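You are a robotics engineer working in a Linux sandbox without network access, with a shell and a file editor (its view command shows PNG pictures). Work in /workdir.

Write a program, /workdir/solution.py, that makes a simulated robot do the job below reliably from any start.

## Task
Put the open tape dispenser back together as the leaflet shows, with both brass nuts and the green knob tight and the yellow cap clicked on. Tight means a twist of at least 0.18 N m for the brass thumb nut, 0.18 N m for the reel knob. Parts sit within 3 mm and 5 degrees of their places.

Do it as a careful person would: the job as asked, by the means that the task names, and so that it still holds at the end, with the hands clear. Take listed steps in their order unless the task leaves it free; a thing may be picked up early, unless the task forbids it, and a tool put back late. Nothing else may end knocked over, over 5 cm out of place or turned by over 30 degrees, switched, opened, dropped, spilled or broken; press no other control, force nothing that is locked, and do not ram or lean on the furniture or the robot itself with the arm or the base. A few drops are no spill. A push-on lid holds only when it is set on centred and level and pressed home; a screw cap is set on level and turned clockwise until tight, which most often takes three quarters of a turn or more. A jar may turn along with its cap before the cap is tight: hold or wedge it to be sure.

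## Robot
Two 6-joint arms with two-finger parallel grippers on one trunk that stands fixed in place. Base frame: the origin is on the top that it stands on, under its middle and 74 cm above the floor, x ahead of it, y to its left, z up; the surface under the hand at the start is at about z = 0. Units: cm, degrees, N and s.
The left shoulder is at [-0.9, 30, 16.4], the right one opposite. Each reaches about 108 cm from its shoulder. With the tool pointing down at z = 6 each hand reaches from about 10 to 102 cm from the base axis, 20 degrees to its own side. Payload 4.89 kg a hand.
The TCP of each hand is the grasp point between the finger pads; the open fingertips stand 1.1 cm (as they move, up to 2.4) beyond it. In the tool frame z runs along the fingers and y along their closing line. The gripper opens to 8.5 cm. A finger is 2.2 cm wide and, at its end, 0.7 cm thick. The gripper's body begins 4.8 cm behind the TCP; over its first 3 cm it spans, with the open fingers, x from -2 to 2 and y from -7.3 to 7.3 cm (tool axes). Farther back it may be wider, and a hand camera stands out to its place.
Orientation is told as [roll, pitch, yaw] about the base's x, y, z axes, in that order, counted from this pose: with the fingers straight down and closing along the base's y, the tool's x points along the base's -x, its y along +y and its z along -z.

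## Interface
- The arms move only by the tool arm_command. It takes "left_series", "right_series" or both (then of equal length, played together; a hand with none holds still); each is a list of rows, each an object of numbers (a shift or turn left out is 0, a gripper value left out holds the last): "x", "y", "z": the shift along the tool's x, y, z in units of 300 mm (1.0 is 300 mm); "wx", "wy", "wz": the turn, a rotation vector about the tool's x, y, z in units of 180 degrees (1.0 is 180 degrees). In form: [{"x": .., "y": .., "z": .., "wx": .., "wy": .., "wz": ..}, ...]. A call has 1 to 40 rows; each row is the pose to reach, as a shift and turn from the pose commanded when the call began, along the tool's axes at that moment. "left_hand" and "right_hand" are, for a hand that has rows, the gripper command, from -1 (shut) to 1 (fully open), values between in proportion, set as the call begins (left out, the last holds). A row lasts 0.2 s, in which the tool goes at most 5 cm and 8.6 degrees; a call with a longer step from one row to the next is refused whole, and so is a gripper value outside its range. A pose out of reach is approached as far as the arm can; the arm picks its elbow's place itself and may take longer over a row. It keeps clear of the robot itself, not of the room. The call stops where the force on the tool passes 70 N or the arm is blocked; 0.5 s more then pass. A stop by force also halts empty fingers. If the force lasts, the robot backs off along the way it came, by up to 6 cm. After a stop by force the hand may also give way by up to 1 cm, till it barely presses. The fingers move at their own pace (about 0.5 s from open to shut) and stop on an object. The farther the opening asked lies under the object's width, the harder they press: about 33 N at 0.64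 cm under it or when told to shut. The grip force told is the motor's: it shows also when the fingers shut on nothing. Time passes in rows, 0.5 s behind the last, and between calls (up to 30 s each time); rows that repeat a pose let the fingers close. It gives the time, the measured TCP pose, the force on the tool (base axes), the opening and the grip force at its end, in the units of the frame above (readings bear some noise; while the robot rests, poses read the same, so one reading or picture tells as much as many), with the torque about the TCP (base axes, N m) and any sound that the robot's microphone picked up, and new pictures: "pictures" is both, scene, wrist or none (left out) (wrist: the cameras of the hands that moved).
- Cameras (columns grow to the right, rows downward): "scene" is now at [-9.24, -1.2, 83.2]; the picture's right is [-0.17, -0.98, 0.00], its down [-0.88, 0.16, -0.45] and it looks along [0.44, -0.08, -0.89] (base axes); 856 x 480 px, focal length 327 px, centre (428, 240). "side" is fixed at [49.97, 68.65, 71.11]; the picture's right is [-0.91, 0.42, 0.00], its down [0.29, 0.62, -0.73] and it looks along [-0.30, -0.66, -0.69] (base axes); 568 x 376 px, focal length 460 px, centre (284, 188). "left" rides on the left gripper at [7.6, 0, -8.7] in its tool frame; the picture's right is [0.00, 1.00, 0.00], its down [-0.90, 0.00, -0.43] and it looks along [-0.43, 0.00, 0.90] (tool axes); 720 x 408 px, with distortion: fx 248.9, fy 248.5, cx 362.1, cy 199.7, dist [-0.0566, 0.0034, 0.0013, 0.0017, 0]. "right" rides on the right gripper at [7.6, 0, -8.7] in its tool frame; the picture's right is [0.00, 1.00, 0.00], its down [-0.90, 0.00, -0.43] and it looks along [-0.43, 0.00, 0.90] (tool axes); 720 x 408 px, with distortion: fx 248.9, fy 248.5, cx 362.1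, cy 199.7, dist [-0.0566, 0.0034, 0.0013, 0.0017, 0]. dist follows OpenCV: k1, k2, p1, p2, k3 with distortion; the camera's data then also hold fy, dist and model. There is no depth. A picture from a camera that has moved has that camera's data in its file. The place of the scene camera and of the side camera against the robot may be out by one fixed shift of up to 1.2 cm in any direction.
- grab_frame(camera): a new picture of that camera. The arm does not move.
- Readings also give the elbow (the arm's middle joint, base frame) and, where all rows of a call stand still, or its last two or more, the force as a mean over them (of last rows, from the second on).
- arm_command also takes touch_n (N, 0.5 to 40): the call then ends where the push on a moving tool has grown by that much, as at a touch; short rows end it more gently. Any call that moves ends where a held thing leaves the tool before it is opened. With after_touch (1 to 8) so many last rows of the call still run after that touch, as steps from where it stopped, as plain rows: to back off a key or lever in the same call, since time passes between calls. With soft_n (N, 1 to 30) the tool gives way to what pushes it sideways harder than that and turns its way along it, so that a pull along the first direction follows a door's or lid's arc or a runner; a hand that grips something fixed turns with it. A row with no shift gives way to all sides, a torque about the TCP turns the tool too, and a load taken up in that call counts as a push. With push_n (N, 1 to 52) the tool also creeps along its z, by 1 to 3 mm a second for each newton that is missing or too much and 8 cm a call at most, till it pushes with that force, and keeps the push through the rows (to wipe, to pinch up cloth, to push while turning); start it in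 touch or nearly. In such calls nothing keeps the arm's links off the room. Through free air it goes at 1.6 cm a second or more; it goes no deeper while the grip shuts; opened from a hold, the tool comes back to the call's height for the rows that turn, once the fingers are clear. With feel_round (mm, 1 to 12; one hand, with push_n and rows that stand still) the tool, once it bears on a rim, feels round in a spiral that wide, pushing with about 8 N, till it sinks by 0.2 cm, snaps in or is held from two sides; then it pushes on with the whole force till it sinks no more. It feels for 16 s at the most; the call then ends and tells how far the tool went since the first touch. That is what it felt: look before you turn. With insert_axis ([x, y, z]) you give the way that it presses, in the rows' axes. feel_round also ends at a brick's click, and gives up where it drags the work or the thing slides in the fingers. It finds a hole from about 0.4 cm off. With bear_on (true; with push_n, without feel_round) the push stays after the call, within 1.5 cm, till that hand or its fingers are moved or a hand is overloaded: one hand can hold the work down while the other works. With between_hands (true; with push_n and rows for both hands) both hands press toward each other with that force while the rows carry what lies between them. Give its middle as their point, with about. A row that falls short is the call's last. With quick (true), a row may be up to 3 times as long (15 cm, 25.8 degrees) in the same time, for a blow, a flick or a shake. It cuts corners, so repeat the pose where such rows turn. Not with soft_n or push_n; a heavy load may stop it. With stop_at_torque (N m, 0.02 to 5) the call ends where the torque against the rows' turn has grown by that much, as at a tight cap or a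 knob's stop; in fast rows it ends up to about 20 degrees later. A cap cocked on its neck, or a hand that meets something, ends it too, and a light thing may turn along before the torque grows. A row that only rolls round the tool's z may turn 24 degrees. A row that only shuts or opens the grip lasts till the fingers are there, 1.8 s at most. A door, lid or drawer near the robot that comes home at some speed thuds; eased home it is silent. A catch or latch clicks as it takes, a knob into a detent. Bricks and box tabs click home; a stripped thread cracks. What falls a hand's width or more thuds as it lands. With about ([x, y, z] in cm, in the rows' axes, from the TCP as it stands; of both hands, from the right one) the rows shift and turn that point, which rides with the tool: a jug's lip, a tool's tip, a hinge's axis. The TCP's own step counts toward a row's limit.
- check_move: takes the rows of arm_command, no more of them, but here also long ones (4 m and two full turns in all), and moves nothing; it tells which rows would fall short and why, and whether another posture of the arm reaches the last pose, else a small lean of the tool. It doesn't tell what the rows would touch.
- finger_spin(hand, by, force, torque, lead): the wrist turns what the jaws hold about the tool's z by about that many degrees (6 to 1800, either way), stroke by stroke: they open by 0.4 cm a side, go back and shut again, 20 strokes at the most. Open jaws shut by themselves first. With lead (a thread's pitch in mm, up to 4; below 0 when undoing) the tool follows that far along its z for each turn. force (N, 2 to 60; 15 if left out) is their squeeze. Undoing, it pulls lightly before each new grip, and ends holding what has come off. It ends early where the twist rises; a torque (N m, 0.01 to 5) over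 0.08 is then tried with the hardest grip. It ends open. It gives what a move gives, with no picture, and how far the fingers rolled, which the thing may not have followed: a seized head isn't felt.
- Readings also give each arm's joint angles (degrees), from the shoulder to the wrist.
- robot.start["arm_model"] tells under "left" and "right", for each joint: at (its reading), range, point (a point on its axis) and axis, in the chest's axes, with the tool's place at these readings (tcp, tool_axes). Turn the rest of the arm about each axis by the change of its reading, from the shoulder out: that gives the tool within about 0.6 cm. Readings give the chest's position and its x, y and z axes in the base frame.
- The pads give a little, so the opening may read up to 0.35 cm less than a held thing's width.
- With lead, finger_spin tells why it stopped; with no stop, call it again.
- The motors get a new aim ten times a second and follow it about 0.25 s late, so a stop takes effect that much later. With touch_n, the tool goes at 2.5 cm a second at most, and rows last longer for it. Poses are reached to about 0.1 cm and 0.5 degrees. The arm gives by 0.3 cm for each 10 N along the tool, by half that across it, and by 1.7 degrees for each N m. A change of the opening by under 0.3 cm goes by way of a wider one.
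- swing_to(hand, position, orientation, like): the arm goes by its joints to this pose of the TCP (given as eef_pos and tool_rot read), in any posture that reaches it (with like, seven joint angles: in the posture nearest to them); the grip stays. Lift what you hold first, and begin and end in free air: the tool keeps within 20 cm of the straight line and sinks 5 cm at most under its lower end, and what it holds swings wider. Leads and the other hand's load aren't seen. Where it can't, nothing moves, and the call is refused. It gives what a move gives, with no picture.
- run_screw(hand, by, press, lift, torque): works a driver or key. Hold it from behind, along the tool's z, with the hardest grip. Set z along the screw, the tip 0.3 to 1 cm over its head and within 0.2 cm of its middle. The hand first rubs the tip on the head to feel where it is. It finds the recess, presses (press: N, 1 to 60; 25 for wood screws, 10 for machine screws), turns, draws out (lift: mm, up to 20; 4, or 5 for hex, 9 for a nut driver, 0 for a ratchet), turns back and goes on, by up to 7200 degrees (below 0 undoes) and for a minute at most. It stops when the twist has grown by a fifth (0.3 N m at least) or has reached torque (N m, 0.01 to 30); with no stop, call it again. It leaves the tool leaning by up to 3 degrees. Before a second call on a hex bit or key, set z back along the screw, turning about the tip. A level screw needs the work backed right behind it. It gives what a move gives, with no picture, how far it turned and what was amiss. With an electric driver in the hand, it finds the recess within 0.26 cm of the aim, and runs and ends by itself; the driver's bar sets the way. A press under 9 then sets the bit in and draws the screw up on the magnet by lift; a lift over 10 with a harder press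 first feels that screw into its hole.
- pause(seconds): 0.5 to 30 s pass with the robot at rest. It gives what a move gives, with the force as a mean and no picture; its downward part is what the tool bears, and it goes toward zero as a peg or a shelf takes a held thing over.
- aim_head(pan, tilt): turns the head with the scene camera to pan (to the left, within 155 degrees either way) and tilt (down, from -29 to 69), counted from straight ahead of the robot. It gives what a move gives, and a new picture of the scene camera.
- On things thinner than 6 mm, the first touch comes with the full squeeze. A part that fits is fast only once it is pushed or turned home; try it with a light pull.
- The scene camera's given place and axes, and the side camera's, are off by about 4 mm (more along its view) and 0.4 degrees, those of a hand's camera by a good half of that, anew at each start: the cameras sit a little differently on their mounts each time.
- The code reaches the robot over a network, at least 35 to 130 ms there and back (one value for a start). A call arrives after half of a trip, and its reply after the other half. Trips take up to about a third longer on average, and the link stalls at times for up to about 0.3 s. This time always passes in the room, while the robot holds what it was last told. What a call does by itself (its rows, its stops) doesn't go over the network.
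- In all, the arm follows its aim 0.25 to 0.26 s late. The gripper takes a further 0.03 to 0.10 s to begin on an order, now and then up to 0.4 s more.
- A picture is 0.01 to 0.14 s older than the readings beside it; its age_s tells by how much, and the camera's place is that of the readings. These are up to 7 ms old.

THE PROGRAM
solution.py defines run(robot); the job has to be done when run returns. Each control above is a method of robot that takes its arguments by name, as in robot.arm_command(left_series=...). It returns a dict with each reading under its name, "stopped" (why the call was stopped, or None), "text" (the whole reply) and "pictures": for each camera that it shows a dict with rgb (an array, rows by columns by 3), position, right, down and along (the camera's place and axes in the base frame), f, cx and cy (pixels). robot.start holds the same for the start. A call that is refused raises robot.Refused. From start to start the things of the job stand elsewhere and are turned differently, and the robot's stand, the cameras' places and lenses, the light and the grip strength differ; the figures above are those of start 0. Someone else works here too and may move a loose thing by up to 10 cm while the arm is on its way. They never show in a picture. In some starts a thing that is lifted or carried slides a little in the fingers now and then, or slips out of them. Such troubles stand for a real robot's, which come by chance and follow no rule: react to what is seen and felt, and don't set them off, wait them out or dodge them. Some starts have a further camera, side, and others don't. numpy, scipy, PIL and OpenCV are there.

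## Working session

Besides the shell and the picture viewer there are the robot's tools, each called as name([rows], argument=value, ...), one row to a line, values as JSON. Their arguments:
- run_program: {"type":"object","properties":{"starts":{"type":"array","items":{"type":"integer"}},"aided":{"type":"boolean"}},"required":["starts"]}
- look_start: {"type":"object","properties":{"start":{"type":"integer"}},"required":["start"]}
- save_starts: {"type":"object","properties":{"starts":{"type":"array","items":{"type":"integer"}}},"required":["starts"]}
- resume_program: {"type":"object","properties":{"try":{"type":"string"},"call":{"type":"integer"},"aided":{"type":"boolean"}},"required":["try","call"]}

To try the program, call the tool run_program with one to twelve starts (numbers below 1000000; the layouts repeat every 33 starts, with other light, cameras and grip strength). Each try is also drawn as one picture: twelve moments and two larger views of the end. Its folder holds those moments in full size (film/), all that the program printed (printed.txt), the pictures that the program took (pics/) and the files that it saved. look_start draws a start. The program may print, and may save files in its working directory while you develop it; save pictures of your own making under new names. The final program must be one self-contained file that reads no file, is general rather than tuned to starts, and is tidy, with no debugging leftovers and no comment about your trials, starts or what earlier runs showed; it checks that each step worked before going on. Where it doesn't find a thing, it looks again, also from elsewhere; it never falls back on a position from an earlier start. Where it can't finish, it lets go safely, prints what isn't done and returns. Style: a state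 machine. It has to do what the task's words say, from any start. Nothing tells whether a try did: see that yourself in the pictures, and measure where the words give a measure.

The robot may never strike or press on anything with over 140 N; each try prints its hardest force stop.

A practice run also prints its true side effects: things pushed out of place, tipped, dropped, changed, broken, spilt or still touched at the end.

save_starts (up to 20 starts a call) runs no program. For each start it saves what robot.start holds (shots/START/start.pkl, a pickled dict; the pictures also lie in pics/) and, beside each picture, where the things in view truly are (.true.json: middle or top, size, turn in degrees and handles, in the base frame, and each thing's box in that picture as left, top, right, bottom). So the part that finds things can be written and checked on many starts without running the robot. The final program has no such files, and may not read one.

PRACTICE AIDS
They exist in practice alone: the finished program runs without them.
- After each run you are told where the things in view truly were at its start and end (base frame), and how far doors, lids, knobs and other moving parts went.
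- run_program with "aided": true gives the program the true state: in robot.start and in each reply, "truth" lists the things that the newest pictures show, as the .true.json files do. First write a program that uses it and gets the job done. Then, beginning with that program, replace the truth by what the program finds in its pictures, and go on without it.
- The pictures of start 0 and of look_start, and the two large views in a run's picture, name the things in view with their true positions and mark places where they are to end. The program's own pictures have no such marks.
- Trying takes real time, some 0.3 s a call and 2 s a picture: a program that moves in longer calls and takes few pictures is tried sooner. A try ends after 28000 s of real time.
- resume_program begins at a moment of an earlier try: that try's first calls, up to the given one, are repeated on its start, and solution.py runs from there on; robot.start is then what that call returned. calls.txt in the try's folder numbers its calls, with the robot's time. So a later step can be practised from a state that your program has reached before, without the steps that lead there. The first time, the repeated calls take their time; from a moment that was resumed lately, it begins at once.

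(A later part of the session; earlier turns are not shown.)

```bash
cd /workdir && cat src/p_job.py
```

```text
# ---------------------------------------------------------------- the job

SURVEY = [(28, 14, 28, -93, -11), (34, 17, 32, -42, -22), (47, 25, 33, 15, -12), (38, 58, 27, 88, -16), (38, 38, 27, 150, -14)]
ROUND_THE_CASE = [(-165, -15), (-75, 20), (15, -15), (95, 10)]
ROUND_A_PART = [(-120, -25), (-30, 10), (60, -25), (150, 10)]
UNSEEN = Body(Shape(blocks=[([63, -150, 0], [90, 150, 150]), ([54, -35, 0], [63, 40, 26])]), np.zeros(3))
SHUT, NEARLY_SHUT = 0.0, 0.6
TWISTS = (0.28, 0.24, 0.2)      # each is tight; the greatest that the fingers can give is used
MOST_VISITS = {"SURVEY": 10, "INSPECT": 20, "APPROACH": 30, "GRASP": 20, "SET_DOWN": 16, "ALIGN": 12, "TIGHTEN": 6,
               "PRESS": 4, "DRAG": 5, "RELEASE": 12, "CHECK": 30}


class State(Enum):
    SURVEY = auto()     # find the case, the fixtures and the loose parts
    CHOOSE = auto()     # pick the part for the next step
    INSPECT = auto()    # look at a doubtful part from several sides
    APPROACH = auto()   # go over the part and measure its place
    GRASP = auto()
    TOPPLE = auto()     # lay a bar flat that stands on its edge
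    DRAG = auto()       # draw a part out of a corner in which it cannot be gripped
    SET_DOWN = auto()   # put the held part on a free spot, to take it anew
    ALIGN = auto()      # carry it over its shaft
    INSERT = auto()
    TIGHTEN = auto()
    PRESS = auto()
    RELEASE = auto()    # free the hand after a part has slipped out
    CHECK = auto()      # see that it sits on its shaft
    FINISH = auto()
    END = auto()


class Job:
    """The state machine. Each state is the method of its name, and returns the next state."""

    def __init__(self, robot):
        self.rig = Rig(robot)
        self.mover = Mover(self.rig, [UNSEEN])
        self.scene = Scene()
        self.planner = Planner(self.scene)
        self.steps = list(STEPS)
        self.visits = Counter()
        self.part = self.grip = None
        self.holding = self.straight = self.inspected = self.placed = self.tight = False
        self.yaw = 0.0

    def run(self):
        state = State.SURVEY
        while state is not State.END:
            self.visits[state.name] += 1
            if self.visits[state.name] > MOST_VISITS.get(state.name, np.inf):
                print(f"Giving up: {state.name.lower()} was tried too often.")
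                state = State.FINISH
            self.note(state)  #DEV
            try:
                state = getattr(self, state.name.lower())()
            except (Dropped, NoWay, self.rig.robot.Refused) as trouble:
                print(f"Trouble in {state.name.lower()}, with {len(self.steps)} steps to go: {trouble}")
                state = self.way_out(state, trouble)
        print("Not done: " + "; ".join(map(str, self.steps)) if self.steps else "The dispenser is put together.")

    def way_out(self, state, trouble):
        """The state that follows one that was broken off."""
        if state is State.FINISH:
            return State.END
        if isinstance(trouble, Dropped) and self.grip:
            return State.RELEASE
        return State.SET_DOWN if self.holding else State.CHOOSE if self.scene.case else State.SURVEY

    # ------------------------------------------------------------ small moves and measures

    @property
    def step(self):
        return self.steps[0]

    @property
    def hand(self):
        return self.grip.hand

    @property
    def arm(self):
        return self.rig.arms[self.hand]

    def held(self):
        return self.grip.part(self.arm.tcp, self.arm.axes)

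    def update_part(self, part):
        self.scene.replace(self.part, part)
        self.part = part

    def over_shaft(self):
        return np.linalg.norm((self.arm.tcp - self.scene.seated(self.step).centre)[:2]) < 6

    def shift(self, by, opening=None, **options):
        return self.mover.line(self.hand, (self.arm.aim[0] + by, self.arm.aim[1]), opening, **options)

    def set_fingers(self, opening):
        return self.shift(0 * UP, opening, settle=3)

    def reach(self, tcp, **options):
        """Takes the TCP to a place nearby, making up for what the arm falls short."""
        reply = self.shift(tcp - self.arm.tcp, settle=1, **options)
        for _ in range(2):
            miss = tcp - self.arm.tcp
            if not reply["complete"] or (np.hypot(*miss[:2]) < 0.06 and abs(miss[2]) < 0.12):
                break
            reply = self.shift(miss, settle=1, **options)
        return reply["complete"]

    def travel_over(self, pose, goal, opening=None):
        """Takes the hand to a pose over its goal; a goal to which there is no way is not tried again."""
        try:
            self.mover.travel(self.hand, pose, opening, [goal])
        except NoWay:
            self.planner.failures.append((self.hand, goal, 40 * DEG))
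            raise

    def take_up(self):
        self.holding, self.placed = True, False
        self.mover.load[self.hand] = covering_balls(self.held(), self.arm.tcp, self.arm.axes)

    def let_go(self, back=0.0):
        """Opens the fingers, draws them back by so much along the tool, and lifts them clear."""
        self.holding = False
        self.mover.load[self.hand] = np.zeros((0, 4))
        self.set_fingers(self.grip.opening)
        if back:
            self.shift(-back * self.arm.axes[:, 2], shift=1.5)
        self.shift(max(TALLEST_THING + 4.5 - self.arm.tcp[2], 0) * UP, settle=2)

    def look_around(self, hand, target, sides, past=(), distance=19):
        """Views of a target past these bodies, from these sides (yaw and tilt in degrees, as for the left hand)."""
        views = []
        for yaw, tilt in sides:
            poses = eye_poses(target, distance, yaw * DEG * MIRROR[hand][1], tilt * DEG)
            views.append(self.mover.peek(hand, (pose for pose in poses if in_sight(target, pose, past)), NEARLY_SHUT))
        return [view for view in views if view]

    def refit_case(self, views, others=()):
        """Corrects the case's place by close views; false if the case is not about there."""
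        case = self.scene.case
        before = case.origin, case.axes
        snap(case, views, level_shifts(0.6, 0.1), others)
        adjust([case], views, others=others)
        self.note("case", case.origin - before[0], angle_between(case.axes, before[1]) / DEG, likeness(case, views, others))  #DEV
        if likeness(case, views, others) > 0.33:
            return True
        case.origin, case.axes = before
        return False

    def refit_grip(self, view, slack):
        """Corrects the grip by where a view shows the part between the fingers; slack is in tool axes."""
        arm, part = self.arm, self.held()
        fingers = Body(Shape(blocks=gripper_boxes(arm.opening)[:-3]), arm.tcp, arm.axes)
        to_part = np.abs(part.axes.T @ arm.axes)
        part.slack = np.concatenate([to_part @ slack[:3], to_part @ slack[3:]])
        views = [view.unmasked()]
        adjust([part], views, (5, 3, 2, 1.5, 1.5), [fingers])
        self.note("grip", (part.centre - self.held().centre) @ arm.axes, part.tilt / DEG, likeness(part, views, [fingers]))  #DEV
        self.grip = Grip(self.hand, part, (arm.tcp, arm.axes), self.grip.opening)

    def spin(self, by, torque, axes):
        """Turns a nut or knob on, brings the open fingers back round it, and returns what the robot reported."""
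        step, arm = self.step, self.arm
        reply = self.rig.call("finger_spin", hand=self.hand, by=by, force=15, torque=torque, lead=step.pitch_mm)
        arm.resync()
        height = self.grip.pose(self.scene.seated(step, 0, step.seat + 0.2))[0][2]
        back = stance_of(self.hand, np.array([*arm.tcp[:2], height]), axes)
        self.mover.play(self.hand, sweep(arm.stance, back, self.hand), self.grip.opening, settle=1)
        return reply["text"]

    def comes_off(self):
        """Grips a nut or knob and pulls lightly; true if it comes up its shaft."""
        self.shift(-0.2 * UP)
        self.set_fingers(SHUT)
        return self.arm.opening > self.grip.kind.width - 0.4 and self.shift(UP, touch_n=3, shift=0.1)["complete"]

    # ------------------------------------------------------------ the states

    def survey(self):
        scene, views = self.scene, []
        first = scene.case is None
        if first:
            self.rig.call("aim_head", pan=0, tilt=60)
            self.mover.draw_in()
        wander = (self.visits["SURVEY"] - 1) * 2.4
        for hand, (x, y, z, yaw, tilt) in itertools.product(HANDS, SURVEY):
            place = np.array([x, y, z]) + min(wander, 5) * heading(wander + x)
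            yaw += min(10 * wander, 30) * np.sin(wander)
            poses = [(each * MIRROR[hand], tool_axes(yaw * DEG * MIRROR[hand][1], tilt * DEG)) for each in (place, np.array([x, y, z]))]
            views.append(self.mover.peek(hand, poses, NEARLY_SHUT))
        views = [view for view in views if view]
        if len(views) < 4:
            raise NoWay("too few views of the bench")
        case = find_case(CASE if first else scene.case.shape, views)
        fixtures = find_fixtures(views, case)
        self.mover.solids = [case, *fixtures]
        if first:
            for hand in HANDS[::-1]:
                close = self.look_around(hand, case.origin + 7 * UP, ROUND_THE_CASE)
                self.rig.arms[hand].mount[:] = 0
                adjust([case], close, (12, 8, 5, 3, 2, 1.5, 1.5), calibrate=[hand] if close else [])
            for fixture in fixtures[:2]:
                adjust([fixture], views, others=[case])
        self.note("survey case", case.origin, likeness(case, views))  #DEV
        if likeness(case, views) < 0.35:
            return State.SURVEY
        scene.case, scene.fixtures = case, fixtures
        scene.find_parts([step.kind for step in self.steps], views)
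        return State.CHOOSE

    def choose(self):
        if not self.steps:
            return State.FINISH
        parts = [part for part in self.scene.parts if part.kind is self.step.kind]
        if self.placed or not parts:
            return State.CHECK if self.visits["GRASP"] else State.SURVEY
        self.part = max(parts, key=lambda part: part.score - part.tipped)
        self.inspected = False
        return State.INSPECT if self.part.tipped or self.part.score < 0.42 or self.visits["GRASP"] else State.APPROACH

    def inspect(self):
        part, views = self.part, []
        for hand in sorted(HANDS, key=lambda hand: np.linalg.norm(part.centre - [30, 25, 0] * MIRROR[hand])):
            if len(views) < 3:
                views += self.look_around(hand, part.centre + 0.5 * UP, ROUND_A_PART, [self.scene.case])
        seen = self.scene.recognise(part.kind, part.centre[:2], part.yaw, views, thorough=True)
        self.note("inspect", len(views), seen.centre, seen.tilt / DEG, seen.score)  #DEV
        doubts = self.scene.doubts(part)
        rivals = [self.scene.recognise(kind, seen.centre[:2], 0.0, views) for kind in LOOK_ALIKES.get(part.kind, ()) if doubts < 2]
        self.note("rivals", [(each.kind.name, each.score, exactness(each, views, [self.scene.case])) for each in [seen, *rivals]])  #DEV
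        if seen.score < (0.24 if doubts else 0.3) or self.scene.likeliest([seen, *rivals], views) is not seen:
            self.scene.mirages.append(part)
            return State.CHECK if self.visits["INSERT"] else State.SURVEY
        if part.kind is KNOB and seen.lengthwise @ part.lengthwise < 0:
            seen = seen.reversed()      # its ends look alike
        self.update_part(seen)
        self.inspected = True
        return State.APPROACH

    def approach(self):
        part, case = self.part, self.scene.case
        straight_grip = self.planner.straight_grip(part, self.step)
        grip = straight_grip or self.planner.any_grip(part)
        if grip is None:
            print(f"No room to grip the {part.kind.name}.")
            return State.DRAG if self.inspected else State.INSPECT
        self.grip, self.straight = grip, straight_grip is not None
        hover, bodies = grip.hover(part), self.scene.bodies(part.centre, 16, part)
        wide = grip.opening + 1.6
        self.travel_over(hover, grip.pose(part), wide if room(grip.hand, hover, wide, bodies) > 0 else grip.opening)
        view = self.rig.look(grip.hand)
        if self.inspected and not in_sight(part.centre, hover, [case]):
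            return State.GRASP
        seen = self.scene.measure(part, view)
        self.note("approach", self.straight, seen.centre, seen.centre - part.centre, seen.score)  #DEV
        if seen.score < (0.2 if self.inspected else 0.4):
            if self.inspected:
                self.planner.failures.append((self.hand, grip.pose(part), 40 * DEG))
            return State.INSPECT
        rivals = [self.scene.measure(double, view) for double in part.doubles() if not (part.tipped or self.inspected)]
        if self.scene.likeliest([seen, *rivals], [view]) is not seen:
            return State.INSPECT
        self.update_part(seen)
        return State.GRASP if room(grip.hand, grip.pose(seen), grip.opening, bodies) > 0 else State.APPROACH

    def grasp(self):
        part, arm = self.part, self.arm
        tcp, axes = self.grip.pose(part)
        above = max(part.centre[2] + part.kind.height / 2 + 0.6 - (tcp[2] - 2.4), 1.0)
        self.shift(tcp + above * UP - arm.tcp, self.grip.opening, settle=1)
        if self.reach(tcp, touch_n=5) or abs(arm.tcp[2] - tcp[2]) < 0.2:
            self.set_fingers(SHUT)
            if part.kind is BAR and abs(arm.opening - BAR.height) < 0.3:
                return State.TOPPLE
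            width = part.kind.height if self.grip.endwise else part.handle[0]
            if -0.4 - 0.7 * (part.kind is SPOOL and part.tipped) < arm.opening - width < 0.3:
                closing = arm.axes[:, 1]
                skew = 0.0 if self.grip.endwise else np.arcsin(closing @ part.lengthwise)
                squared = turn(unit(np.cross(closing, part.lengthwise)) * skew)
                held = Part(part.kind, part.centre + closing * ((arm.tcp - tcp) @ closing), squared @ part.axes)
                self.grip = Grip(self.hand, held, (arm.tcp, arm.axes), self.grip.opening)
                self.refit_grip(self.rig.look(self.hand), np.array([0.1, 0, 0, 0, 0, 0]))
                self.take_up()
                if self.step.pitch_mm and np.linalg.norm((part.centre - self.scene.seated(self.step).centre)[:2]) < 0.5:
                    return State.TIGHTEN
                return State.ALIGN if self.straight else State.SET_DOWN
        self.planner.failures.append((self.hand, (tcp, axes), 14 * DEG))
        self.let_go()
        return State.INSPECT

    def topple(self):
        part, arm = self.part, self.arm
        floor, bodies = float(self.scene.floor(part.centre)), self.scene.bodies(part.centre, 16, part)
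        side = max((arm.axes[:, 1], -arm.axes[:, 1]), key=lambda side: room_distance(part.centre[None] + 2.5 * side, bodies)[0])
        self.set_fingers(1.5)
        self.shift((floor + BAR.width - 0.5 - (arm.tcp + fingertip(1.5) * arm.axes[:, 2])[2]) * UP)
        self.shift(2.5 * side, touch_n=5)
        self.update_part(Part.resting(BAR, part.centre + 1.6 * side, floor, part.yaw))
        self.let_go()
        return State.INSPECT

    def drag(self):
        part = self.part
        grip, way = self.planner.dragging(part)
        if grip is None:
            self.planner.failures.clear()
            return State.SURVEY
        self.grip, (tcp, axes) = grip, grip.pose(part)
        self.travel_over((tcp + 1.5 * UP, axes), (tcp, axes), SHUT)
        self.shift(tcp - 0.6 * UP - self.arm.tcp, touch_n=3, shift=0.15)
        self.shift(way, push_n=4, touch_n=20, shift=0.2)
        self.update_part(Part(part.kind, part.centre + 0.7 * (self.arm.tcp - tcp) * [1, 1, 0], part.axes))
        self.planner.failures.clear()
        self.let_go()
        return State.INSPECT

    def set_down(self):
        pose = self.planner.resting_place(self.grip, self.part)
        if pose is None:
            self.planner.failures.clear()
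            raise NoWay("no free spot")
        tcp, axes = pose
        self.travel_over((tcp + 1.5 * UP, axes), pose)
        self.shift(tcp - 0.5 * UP - self.arm.tcp, touch_n=3, shift=0.25)
        held, rest = self.held(), self.grip.resting_tilts()[1]
        self.let_go(back=8.0 if held.kind is HUB and held.tipped else 0.0)
        ahead = held.axes[:, 2 if 0 < rest < np.pi else 0]
        self.update_part(Part.resting(held.kind, held.centre, 0, np.arctan2(ahead[1], ahead[0]), rest))
        self.inspected = False
        return State.INSPECT if self.part.tipped or self.visits["INSERT"] else State.APPROACH

    def align(self):
        step = self.step
        merit, self.yaw = self.planner.seating(self.grip, step)
        if merit == -np.inf:
            return State.SET_DOWN
        over, seated = (self.grip.pose(self.scene.seated(step, self.yaw, foot)) for foot in (max(step.shaft.tip + 2, 12.6), step.seat))
        self.travel_over(over, seated)
        if self.arm.opening < step.kind.width - 0.5:
            raise Dropped("the fingers are empty")
        view = self.rig.look(self.hand)
        self.refit_grip(view, np.array([0.02, 0, 0.3, 0, 0.0, 0]))
        if not self.refit_case([view], [self.held()]):
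            views = self.look_around(other(self.hand), self.scene.case.origin + 5 * UP, ROUND_THE_CASE, distance=30)
            moved = find_case(self.scene.case.shape, views)
            if likeness(moved, views) > likeness(self.scene.case, views):
                self.scene.case.origin, self.scene.case.axes = moved.origin, moved.axes
            return State.ALIGN
        return State.INSERT

    def foot(self):
        """The height of the held part's foot."""
        return self.held().centre[2] - self.step.kind.height / 2

    def insert(self):
        step, tip = self.step, self.step.shaft.tip
        target = self.scene.seated(step, self.yaw, tip + 0.35)
        if step.kind is BAR:
            self.mover.line(self.hand, (self.arm.aim[0], self.grip.pose(target)[1]), settle=1)
        self.reach(self.arm.tcp + target.centre - self.held().centre, touch_n=5)
        self.note("engage", self.scene.case.local(self.held().centre) - [step.shaft.x, step.shaft.y, 0])  #DEV
        goal = step.seat + step.thread
        self.shift((goal - 0.3 - self.foot()) * UP, touch_n=4 if step.kind is CAP else 6, settle=1)
        if self.foot() > goal + 0.25:
            self.rig.follow({self.hand: [self.arm.aim] * 2}, push_n=10, feel_round=4)
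        self.note("inserted", self.foot(), goal)  #DEV
        if self.foot() > goal + 0.3:
            self.shift(max(tip + 1 - self.foot(), 0) * UP)
            return State.ALIGN if self.visits["INSERT"] % 2 else State.SET_DOWN
        self.placed = True
        if step.pitch_mm:
            return State.TIGHTEN
        self.let_go()
        return State.CHECK

    def tighten(self):
        arm = self.arm
        self.holding, axes = False, arm.aim[1]
        for _ in range(4):
            if "stopped:" in self.spin(1080, TWISTS[-1], axes):
                break
        self.tight = any("rose to the torque" in self.spin(90, torque, axes) for torque in TWISTS)
        if not self.tight and self.comes_off():
            print(f"The {self.step.kind.name} does not take the thread; it is turned over.")
            self.grip = Grip(self.hand, self.held().reversed(), (arm.tcp, arm.axes), self.grip.opening)
            self.take_up()
            return State.SET_DOWN
        self.let_go()
        return State.CHECK

    def press(self):
        axes = self.grip.pose(self.scene.seated(self.step, self.yaw))[1]
        top = self.scene.seated(self.step).origin + (CAP.height + fingertip(SHUT)) * UP
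        self.mover.travel(self.hand, (top + 2.5 * UP, axes), SHUT, [(top, axes)])
        self.reach(top + 1.2 * UP)
        self.shift(-1.7 * UP, touch_n=15, shift=0.2)
        self.rig.cap_clicked |= self.arm.tcp[2] < top[2] + 0.1
        self.let_go()
        return State.CHECK

    def release(self):
        self.let_go()
        return State.CHECK if self.over_shaft() else State.SURVEY

    def check(self):
        step, scene = self.step, self.scene
        seat = scene.seated(step)
        views = [self.rig.look(self.hand)] if self.over_shaft() else []
        for more in ([], ROUND_THE_CASE):
            views += self.look_around(self.hand, seat.centre, more)
            if views:
                self.refit_case(views, [seat])
                part = scene.on_shaft(step, views)
                self.note("check", len(views), part.origin[2], step.seat, part.score)  #DEV
                seated = part.score > 0.35 and part.origin[2] < step.seat + 0.25
                if seated:
                    break
        self.placed = bool(views) and part.score > 0.35
        if not self.placed:
            return State.SURVEY
        scene.replace(self.part, *[part] * (not seated))
        self.part = part
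        if step.kind is CAP and not self.rig.cap_clicked:
            return State.PRESS
        if not seated or (step.pitch_mm and not self.tight):
            return State.APPROACH
        scene.add_to_case(self.steps.pop(0))
        self.visits.clear()
        self.planner.failures.clear()
        self.placed = self.tight = False
        return State.CHOOSE

    def finish(self):
        if self.holding:
            with contextlib.suppress(NoWay, Dropped):
                self.set_down()
        if self.holding:
            with contextlib.suppress(Dropped):
                self.shift(-self.arm.tcp[2] * UP, touch_n=3)
            self.let_go()
        self.mover.draw_in()
        return State.END


def run(robot):
    Job(robot).run()
```

```bash
cd /workdir && cat dev/fake.py
```

```text
"""kinematic stand-in: runs the whole state machine without pictures, on shuffled layouts"""
import sys,os; os.environ['OMP_NUM_THREADS']=os.environ['OPENBLAS_NUM_THREADS']='1'; sys.path[:0]=['/workdir/dev','/workdir']
import pickle,time,traceback
exec(open('/workdir/dev/q1.py').read().split("if __name__")[0])
OUT=[]; _p=print
def print(*a): OUT.append(' '.join(map(str,a)))
class Refused(Exception): pass
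class Rob: Refused=Refused
J=[None]; TRUE=[None]
def follow(self,paths,openings=None,**k):
    for h,p in paths.items():
        A=self.arms[h]
        for a,b in zip([A.aim]+p,p):
            assert np.linalg.norm(a[0]-b[0])<5.0 and angle_between(a[1],b[1])<8.6*DEG,'step'
        worst=min(robot_gap(h,stance_of(h,*q),self.arms[other(h)].stance) for q in p[::2]+p[-1:])
        if -9<worst<1.0 and len(paths)==1: print('gap %.1f'%worst)
        A.aim=p[-1]; A.tcp,A.axes=p[-1]
        if openings and openings.get(h) is not None: A.opening=openings[h] if openings[h]>0 else (J[0].part.kind.height if J[0].grip and J[0].grip.endwise else J[0].part.handle[0])
    self.rows=getattr(self,'rows',0)+max(map(len,paths.values()))+3
    return {'complete':True,'text':''}
Rig.follow=follow; Rig.look=lambda s,h:1; Rig.call=lambda s,c,**a:{'text':'stopped: rose to the torque'}
find_case=lambda *a:TRUE[0].case; find_fixtures=lambda *a:TRUE[0].fixtures; adjust=lambda *a,**k:None; likeness=lambda *a:1
def same(p): q=Part(p.kind,p.centre,p.axes); q.score=0.8; return q
def fp(s,kinds,views):
    if not s.parts: s.parts=[same(p) for p in TRUE[0].parts]
Scene.find_parts=fp; Scene.recognise=lambda s,*a,**k:same(J[0].part); Scene.measure=lambda s,p,v:same(p); Scene.likeliest=lambda s,p,v:p[0]
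def on_shaft(s,step,views): p=s.seated(step); p.score=0.8*J[0].placed; return p
Scene.on_shaft=on_shaft; Job.refit_case=lambda *a:True; Job.refit_grip=lambda *a:None
def note(s,*a):
    if isinstance(a[0],State): OUT.append((a[0].name,len(s.steps),s.part and (lib.short(s.part.kind),s.part.centre.round(1).tolist(),round(s.part.tilt/DEG)),s.grip and s.grip.hand[0]))
Job.note=note
FEET=Body(Shape([(6,42,7.5,0,20),(6,-42,7.5,0,20),(0,0,4,0,10)]),np.zeros(3))
BUILT=[CASE]
for st in STEPS: BUILT.append(BUILT[-1].joined(st.kind.shape,np.array([st.shaft.x,st.shaft.y,st.seat])))
def shuffle(S,rng,tip):
    for i,p in enumerate(S.parts):
        for _ in range(100):
            dropped=rng.random()<tip
            if dropped: k=rng.random(); c=(p.centre*k+S.case.origin*(1-k))[:2]+rng.uniform(0,12)*heading(rng.uniform(0,7))[:2]
            else: c=p.centre[:2]+rng.uniform(4,10)*heading(rng.uniform(0,7))[:2]
            tilt=p.tilt if not dropped else rng.choice([0,90,90,180] if p.kind in (NUT,CAP) else [0,90,90] if p.kind.rolls else [0,135] if p.kind is HUB and HUB135 else [0])*DEG
            fl=float(S.floor(c)); q=Part.resting(p.kind,c,fl,rng.uniform(0,7) if dropped else p.yaw,tilt)
            pts=q.world(q.shape.points); pts[:,2]=np.maximum(pts[:,2],fl+0.3)
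            if c[0]>2 and room_distance(pts,[Body(BUILT[[s.kind for s in STEPS].index(p.kind)+(p.kind in (BUSH,SLEEVE,NUT))],S.case.origin,S.case.axes),FEET,*S.fixtures]+[o for o in S.parts if o is not p]).min()>0.15 and not any(overlap(q,o) or (ROLL in (o.kind,q.kind) and np.linalg.norm((o.centre-q.centre)[:2])<5) for o in S.parts if o is not p):
                S.parts[i]=q; break
HUB135=HUB.shape.posts[0,2]>2
def make(n,tip):
    S=truth_scene(n%33)[0]; rng=np.random.default_rng(n)
    for k in set(s.kind for s in STEPS):
        while sum(p.kind is k for p in S.parts)<sum(s.kind is k for s in STEPS): S.parts.append(Part.resting(k,np.array([25,rng.choice([-30,30])]),0))
    S.parts.sort(key=lambda p:p.kind.name)
    if tip>=0: shuffle(S,rng,tip)
    TRUE[0]=S; r=Rob(); r.start=pickle.load(open(f'/workdir/shots/{n%33}/start.pkl','rb')); J[0]=Job(r); J[0].rig.cap_clicked=True; return J[0]
ag=Planner.any_grip
def any_grip(s,p):
    g=ag(s,p)
    if g is None and J[0].inspected and J[0].visits['DRAG']<3 and s.dragging(p)[0]: print('dragged')
    elif g is None and J[0].inspected:
        S=J[0].scene; pts=p.world(p.shape.points); pts[:,2]=np.maximum(pts[:,2],float(S.floor(p.centre))+0.3); B=dict(case=S.case,feet=FEET,tray=S.fixtures[0],leaf=S.fixtures[1],**{lib.short(o.kind)+str(i):o for i,o in enumerate(S.parts) if o is not p})
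        print('NOGRIP '+' '.join('%s:%.1f'%(k,d) for d,k in sorted((b.distance(pts).min(),k) for k,b in B.items())[:2]))
        q=same(Part.resting(p.kind,SPOTS[np.argmax(room_distance(SPOTS,list(B.values())))],0)); S.replace(p,q); J[0].part=q; raise NoWay('x')
    return g
Planner.any_grip=any_grip
def one(a):
    n,tip=a; t=time.time(); OUT.clear(); job=make(n,tip)
    try: job.run()
    except Exception: print('EXC '+traceback.format_exc()[-500:])
    msgs=[]; last=None
    for o in OUT:
        if isinstance(o,tuple): last=o
        elif 'put together' not in o and not o.endswith(': x'): msgs.append('%s@%s'%(o[:600 if 'EXC' in o else 34],last[:1]+last[2:]))
    C=Counter(msgs); return ''.join('%d: %dx %s\n'%(n,c,m.replace("'",'').replace('APPROACH, ','')) for m,c in C.items())
if __name__=='__main__':
    from multiprocessing import Pool
    for o in Pool(2).imap(one,[(n,float(sys.argv[3])) for n in range(int(sys.argv[1]),int(sys.argv[2]))]): _p(o,end='',flush=True)
```

```bash
cd /workdir && sed -i '/self.note("rivals"/d' src/p_job.py && head -20 dev/q1.py | cut -c1-200; dev/build.sh >/dev/null 2>&1; cat dev/build.sh; cp dev/solution_036.py solution.py; (time timeout 560 python dev/fake.py 0 33 -1) 2>&1 | cut -c1-220 | head -60
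```

```text
import sys; sys.path[:0]=['/workdir/dev','/workdir']
import lib,truthlib,time,json,glob
lib.load(globals())
KINDS={lib.short(s.kind):s.kind for s in STEPS}
def truth_scene(s):
    T=truthlib.things(s); U=[]
    for t in T:
        if not any(u['name']==t['name'] and np.linalg.norm(np.subtract(u['centre'],t['centre']))<.5 for u in U): U.append(t)
    c=[t for t in U if 'case' in t['name']][0]; bar=[t for t in U if 'bar' in t['name']][0]; lf=[t for t in U if 'leaflet' in t['name']]
    case=Body(CASE,[*c['centre'][:2],0],turn(c['yaw']*DEG*UP)); A=turn(bar['yaw']*DEG*UP)
    fx=[Body(TRAY,np.array([*bar['centre'][:2],0])-6.8*A[:,0],A),Body(LEAFLET,[45 if s==19 else 53,lf[0]['centre'][1] if lf else 0,0])]
    S=Scene(); S.case,S.fixtures=case,fx
    for t in U:
        k=lib.kind_of(t['name'])
        if k in KINDS and abs(t['centre'][1])<64:
            yaw=t['yaw']*DEG
            if t['tilt']>5: yaw+=LY
            S.parts.append(Part(KINDS[k],np.array(t['centre'],float),turn(yaw*UP)@turn([0,t['tilt']*DEG*(t['tilt']>5),0])))
    return S,lf
LY=0
#!/bin/bash
# usage: build.sh [extra files]
cd /workdir; cat src/[a-z]_*.py "$@" > solution.py; python3 -m py_compile solution.py && wc -l solution.py
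5: 2x No room to grip the bush.@((bush, [25.0, 30.0, 0.4], 0), l)
5: 1x dragged@((bush, [25.0, 30.0, 0.4], 0), l)
17: 1x No room to grip the reel flange.@((flange, [53.8, -17.1, 0.8], 0), l)
17: 1x NOGRIP leaf:-1.3 knob0:13.0@((flange, [53.8, -17.1, 0.8], 0), l)
19: 2x No room to grip the cap.@((cap, [25.0, 30.0, 0.8], 0), l)
19: 1x dragged@((cap, [25.0, 30.0, 0.8], 0), l)
19: 1x dragged@((cap, [22.9, 31.2, 0.8], 0), r)
19: 1x No room to grip the cap.@((cap, [22.9, 31.2, 0.8], 0), r)
19: 1x dragged@((cap, [25.3, 31.2, 0.8], 0), l)
19: 1x No room to grip the cap.@((cap, [25.3, 31.2, 0.8], 0), l)
19: 1x NOGRIP tray:0.3 feet:10.1@((cap, [22.9, 31.2, 0.8], 0), r)
22: 2x No room to grip the bush.@((bush, [25.0, 30.0, 0.4], 0), l)
22: 1x dragged@((bush, [25.0, 30.0, 0.4], 0), l)
26: 1x dragged@((bush, [39.5, 8.9, 0.8], 43), r)
26: 1x No room to grip the bush.@((bush, [39.5, 8.9, 0.8], 43), r)
28: 2x No room to grip the bush.@((bush, [25.0, 30.0, 0.4], 0), r)
28: 1x dragged@((bush, [25.0, 30.0, 0.4], 0), r)

real	2m59.266s
user	5m51.272s
sys	0m0.170s
```

```bash
cd /workdir && cat dev/lib.py | head -40; diff -r dev/src_036 src | cut -c1-220
```

```text
import glob,os
def load(g,upto='z'):
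    for f in sorted(glob.glob('/workdir/src/[a-z]_*.py')):
        if os.path.basename(f)[0]<=upto: exec(compile(open(f).read(),f,'exec'),g)
import pickle, cv2, numpy as np
np.set_printoptions(suppress=True,precision=3,linewidth=200)
def getview(g,f,mounts=None):
    d=pickle.load(open(f,'rb')); p=dict(d['pic']); p['rgb']=cv2.imdecode(p['rgb'],1)
    hand=d['hand']; B=[g['HEAD_POLE']+[0,0,0,1.5]]
    for h,(tcp,axes,w,aim) in d['arms'].items():
        b=g['arm_balls'](h,g['stance_of'](h,tcp,axes)); B+=list(b if h!=hand else b[:2])
    v=g['View'](hand,p,d['mount'].copy() if mounts is None else mounts[hand],d['arms'][hand][2],np.vstack(B))
    v.truth=d['truth']; v.arm=d['arms'][hand]; v.rec=d
    return v
def sheet(ims,cols,path):
    from PIL import Image
    h=max(i.shape[0] for i in ims); w=max(i.shape[1] for i in ims)
    W=np.zeros((h*((len(ims)+cols-1)//cols),w*cols,3),np.uint8)
    for k,i in enumerate(ims):
        if i.ndim==2: i=np.dstack([i]*3)
        W[k//cols*h:k//cols*h+i.shape[0],k%cols*w:k%cols*w+i.shape[1]]=np.clip(i,0,255)
    Image.fromarray(W).save('/workdir/pics/'+path)
def overlay(v,bodies,ctr=None,w=300,h=220,z=2.6,others=(),col=(255,0,0)):
    c=np.array([360,200]) if ctr is None else v.project(np.array(ctr,float)); x0=int(np.clip(c[0]-w/2,0,720-w)); y0=int(np.clip(c[1]-h/2,0,408-h))
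    im=cv2.resize(v.rgb[y0:y0+h,x0:x0+w],None,fx=z,fy=z,interpolation=cv2.INTER_CUBIC)
    for b in bodies:
        for p in (b.edges(v,others)[1]-[x0,y0]+.5)*z-.5: cv2.circle(im,tuple(int(k) for k in np.rint(p)),1,col,-1)
    return im
KEY={'bush':'bush','nut':'nut','bar':'bar','spool':'spool','case':'case','sleeve':'sleeve','flange':'flange','hub':'hub','knob':'knob','cap':'cap','roll':'roll'}
def kind_of(name):
    w=name.split()
    return 'feed' if 'feed' in w else 'pinch' if 'pinch' in w else KEY.get(w[-1])
def truth_of(views):
    out={}
    for v in views:
        for t in v.truth or []:
            k=kind_of(t['name'])
            if k and abs(t['centre'][1])<64 and not any(k==o[0] and np.linalg.norm(np.subtract(o[1],t['centre']))<.6 for o in out): out[(k,tuple(t['centre']))]=dict(t,kind=k)
    return list(out.values())
def survey(g,run):
diff -r dev/src_036/e_things.py src/e_things.py
66a67
> LOOK_ALIKES = {BUSH: (CAP,), FEED: (SPOOL,)}
diff -r dev/src_036/f_plan.py src/f_plan.py
30c30
<         layers = np.full((len(views), *GRID.shape[:2], 3), 999, np.float32)
---
>         layers = np.full((max(len(views), 1), *GRID.shape[:2], 3), 999, np.float32)
diff -r dev/src_036/g_find.py src/g_find.py
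67a68,73
>     def doubles(self):
>         """What else a standing part could be: itself the other way up, or a part that looks like it."""
>         floor = self.centre[2] - self.kind.height / 2
>         alike = [Part.resting(kind, self.centre, floor) for kind in LOOK_ALIKES.get(self.kind, ())]
>         return alike + [self.reversed()] * (self.kind in (NUT, CAP))
> 
125c131
<         self.mirages = []       # places at which a closer look did not show the part
---
>         self.mirages = []       # finds that a closer look did not bear out
245d250
<         self.parts, wanted, first = [], list(kinds), kinds[0]
248,249c253,254
<         self.adopt(filter(self.trusted, found), wanted)
<         if first in wanted:
---
>         self.parts, first = self.assign(found, kinds), kinds[0]
>         if sum(part.kind is first and self.worth(part) > 0.2 for part in self.parts) < kinds.count(first):
253,257c258
<             self.adopt(filter(self.trusted, found), wanted)
<         self.adopt(found, wanted)
< 
<     def trusted(self, part):
<         return part.score > 0.55 or all(np.linalg.norm(part.centre - place) > 1.5 for place in self.mirages)
---
>             self.parts = self.assign(found, kinds)
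259,264c260,284
<     def adopt(self, candidates, wanted):
<         """Takes the best candidates for the kinds that are still wanted."""
<         for part in sorted(candidates, key=lambda part: -part.score - 0.04 * min(part.kind.radius, 5)):
<             if part.score > 0.25 and part.kind in wanted and not any(overlap(part, found) for found in self.parts):
<                 self.parts.append(part)
<                 wanted.remove(part.kind)
---
>     def doubts(self, part):
>         """How often a closer look has not shown such a part at its place."""
>         return sum(part.kind is mirage.kind and np.linalg.norm(part.centre - mirage.centre) < 1.5 for mirage in self.mirages)
> 
>     def worth(self, part):
>         """How much a find counts: more if it is clear and large, less if it is in doubt or would reach into the case."""
>         sunk = part.kind.rolls and self.case.distance(part.world(part.shape.points)).min() < -0.8
>         return (part.score + 0.04 * min(part.kind.radius, 5)) ** 2 / 3.0 ** (self.doubts(part) + sunk)
> 
>     def assign(self, finds, kinds):
>         """The finds, at most one for each entry of `kinds` and for each place, that together count the most."""
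>         worths = {part: self.worth(part) for part in finds if part.score > 0.25}
> 
>         def pick(ranked):
>             parts, wanted = [], list(kinds)
>             for part in ranked:
>                 if part.kind in wanted and not any(overlap(part, each) for each in parts):
>                     parts.append(part)
>                     wanted.remove(part.kind)
>             return parts
>         best = sorted(worths, key=worths.get, reverse=True)
>         for part in pick(best):
>             without = [each for each in best if each.kind is not part.kind or not overlap(each, part)]
>             best = max(best, without, key=lambda ranked: sum(map(worths.get, pick(ranked))))
>         return pick(best)
diff -r dev/src_036/n_motion.py src/n_motion.py
70a71,72
>         if "(row 1: the arm would meet" in reply["text"]:
>             self.back_off(hand)
72a75,80
> 
>     def back_off(self, hand):
>         """Gently shifts a hand whose arm has come too near the robot to where it has more room."""
>         (tcp, axes), idle = self.rig.arms[hand].aim, self.rig.arms[other(hand)].stance
>         poses = [(tcp + 2 * way + 0.5 * UP, axes) for way in RING]
>         self.line(hand, max(poses, key=lambda pose: robot_gap(hand, stance_of(hand, *pose), idle)), shift=0.5, touch_n=5)
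diff -r dev/src_036/o_plan.py src/o_plan.py
22a23
>         high[2] += is_end * (fingertip(max(opening - 1.6, 1.2)) - fingertip(opening))     # they reach out as they shut
164c165
<         bodies, options = self.scene.bodies(part.centre, 16, part), []
---
>         bodies, options = [ROBOT_FEET, *self.scene.bodies(part.centre, 16, part)], []
173c174,175
<             options.append((self.ease(hand, (tcp, axes)) - 2 * abs(tilt), Grip(hand, part, (tcp, axes), 0)))
---
>             ease = min(self.ease(hand, (place, axes)) for place in (tcp, tcp + way))
>             options.append((ease - 2 * abs(tilt), Grip(hand, part, (tcp, axes), 0)))
diff -r dev/src_036/p_job.py src/p_job.py
193a194,195
>         if len(views) < 4:
>             raise NoWay("too few views of the bench")
228,229c230,233
<         if seen.score < (0.3 if self.scene.trusted(part) else 0.24):
<             self.scene.mirages.append(part.centre)
---
>         doubts = self.scene.doubts(part)
>         rivals = [self.scene.recognise(kind, seen.centre[:2], 0.0, views) for kind in LOOK_ALIKES.get(part.kind, ()) if doubts < 2]
>         if seen.score < (0.24 if doubts else 0.3) or self.scene.likeliest([seen, *rivals], views) is not seen:
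>             self.scene.mirages.append(part)
243d246
<             self.planner.failures.clear()
258,260c261,263
<         if part.kind in (NUT, CAP) and not (part.tipped or self.inspected):
<             if self.scene.likeliest([seen, self.scene.measure(part.reversed(), view)], [view]) is not seen:
<                 return State.INSPECT
---
>         rivals = [self.scene.measure(double, view) for double in part.doubles() if not (part.tipped or self.inspected)]
>         if self.scene.likeliest([seen, *rivals], [view]) is not seen:
>             return State.INSPECT
303a307
>             self.planner.failures.clear()
308,309c312,314
<         self.shift(way, push_n=5, shift=0.25)
<         self.update_part(Part(part.kind, part.centre + 0.6 * way, part.axes))
---
>         self.shift(way, push_n=4, touch_n=20, shift=0.2)
>         self.update_part(Part(part.kind, part.centre + 0.7 * (self.arm.tcp - tcp) * [1, 1, 0], part.axes))
>         self.planner.failures.clear()
342c347,348
<             self.scene.case.origin, self.scene.case.axes = moved.origin, moved.axes
---
>             if likeness(moved, views) > likeness(self.scene.case, views):
>                 self.scene.case.origin, self.scene.case.axes = moved.origin, moved.axes
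```

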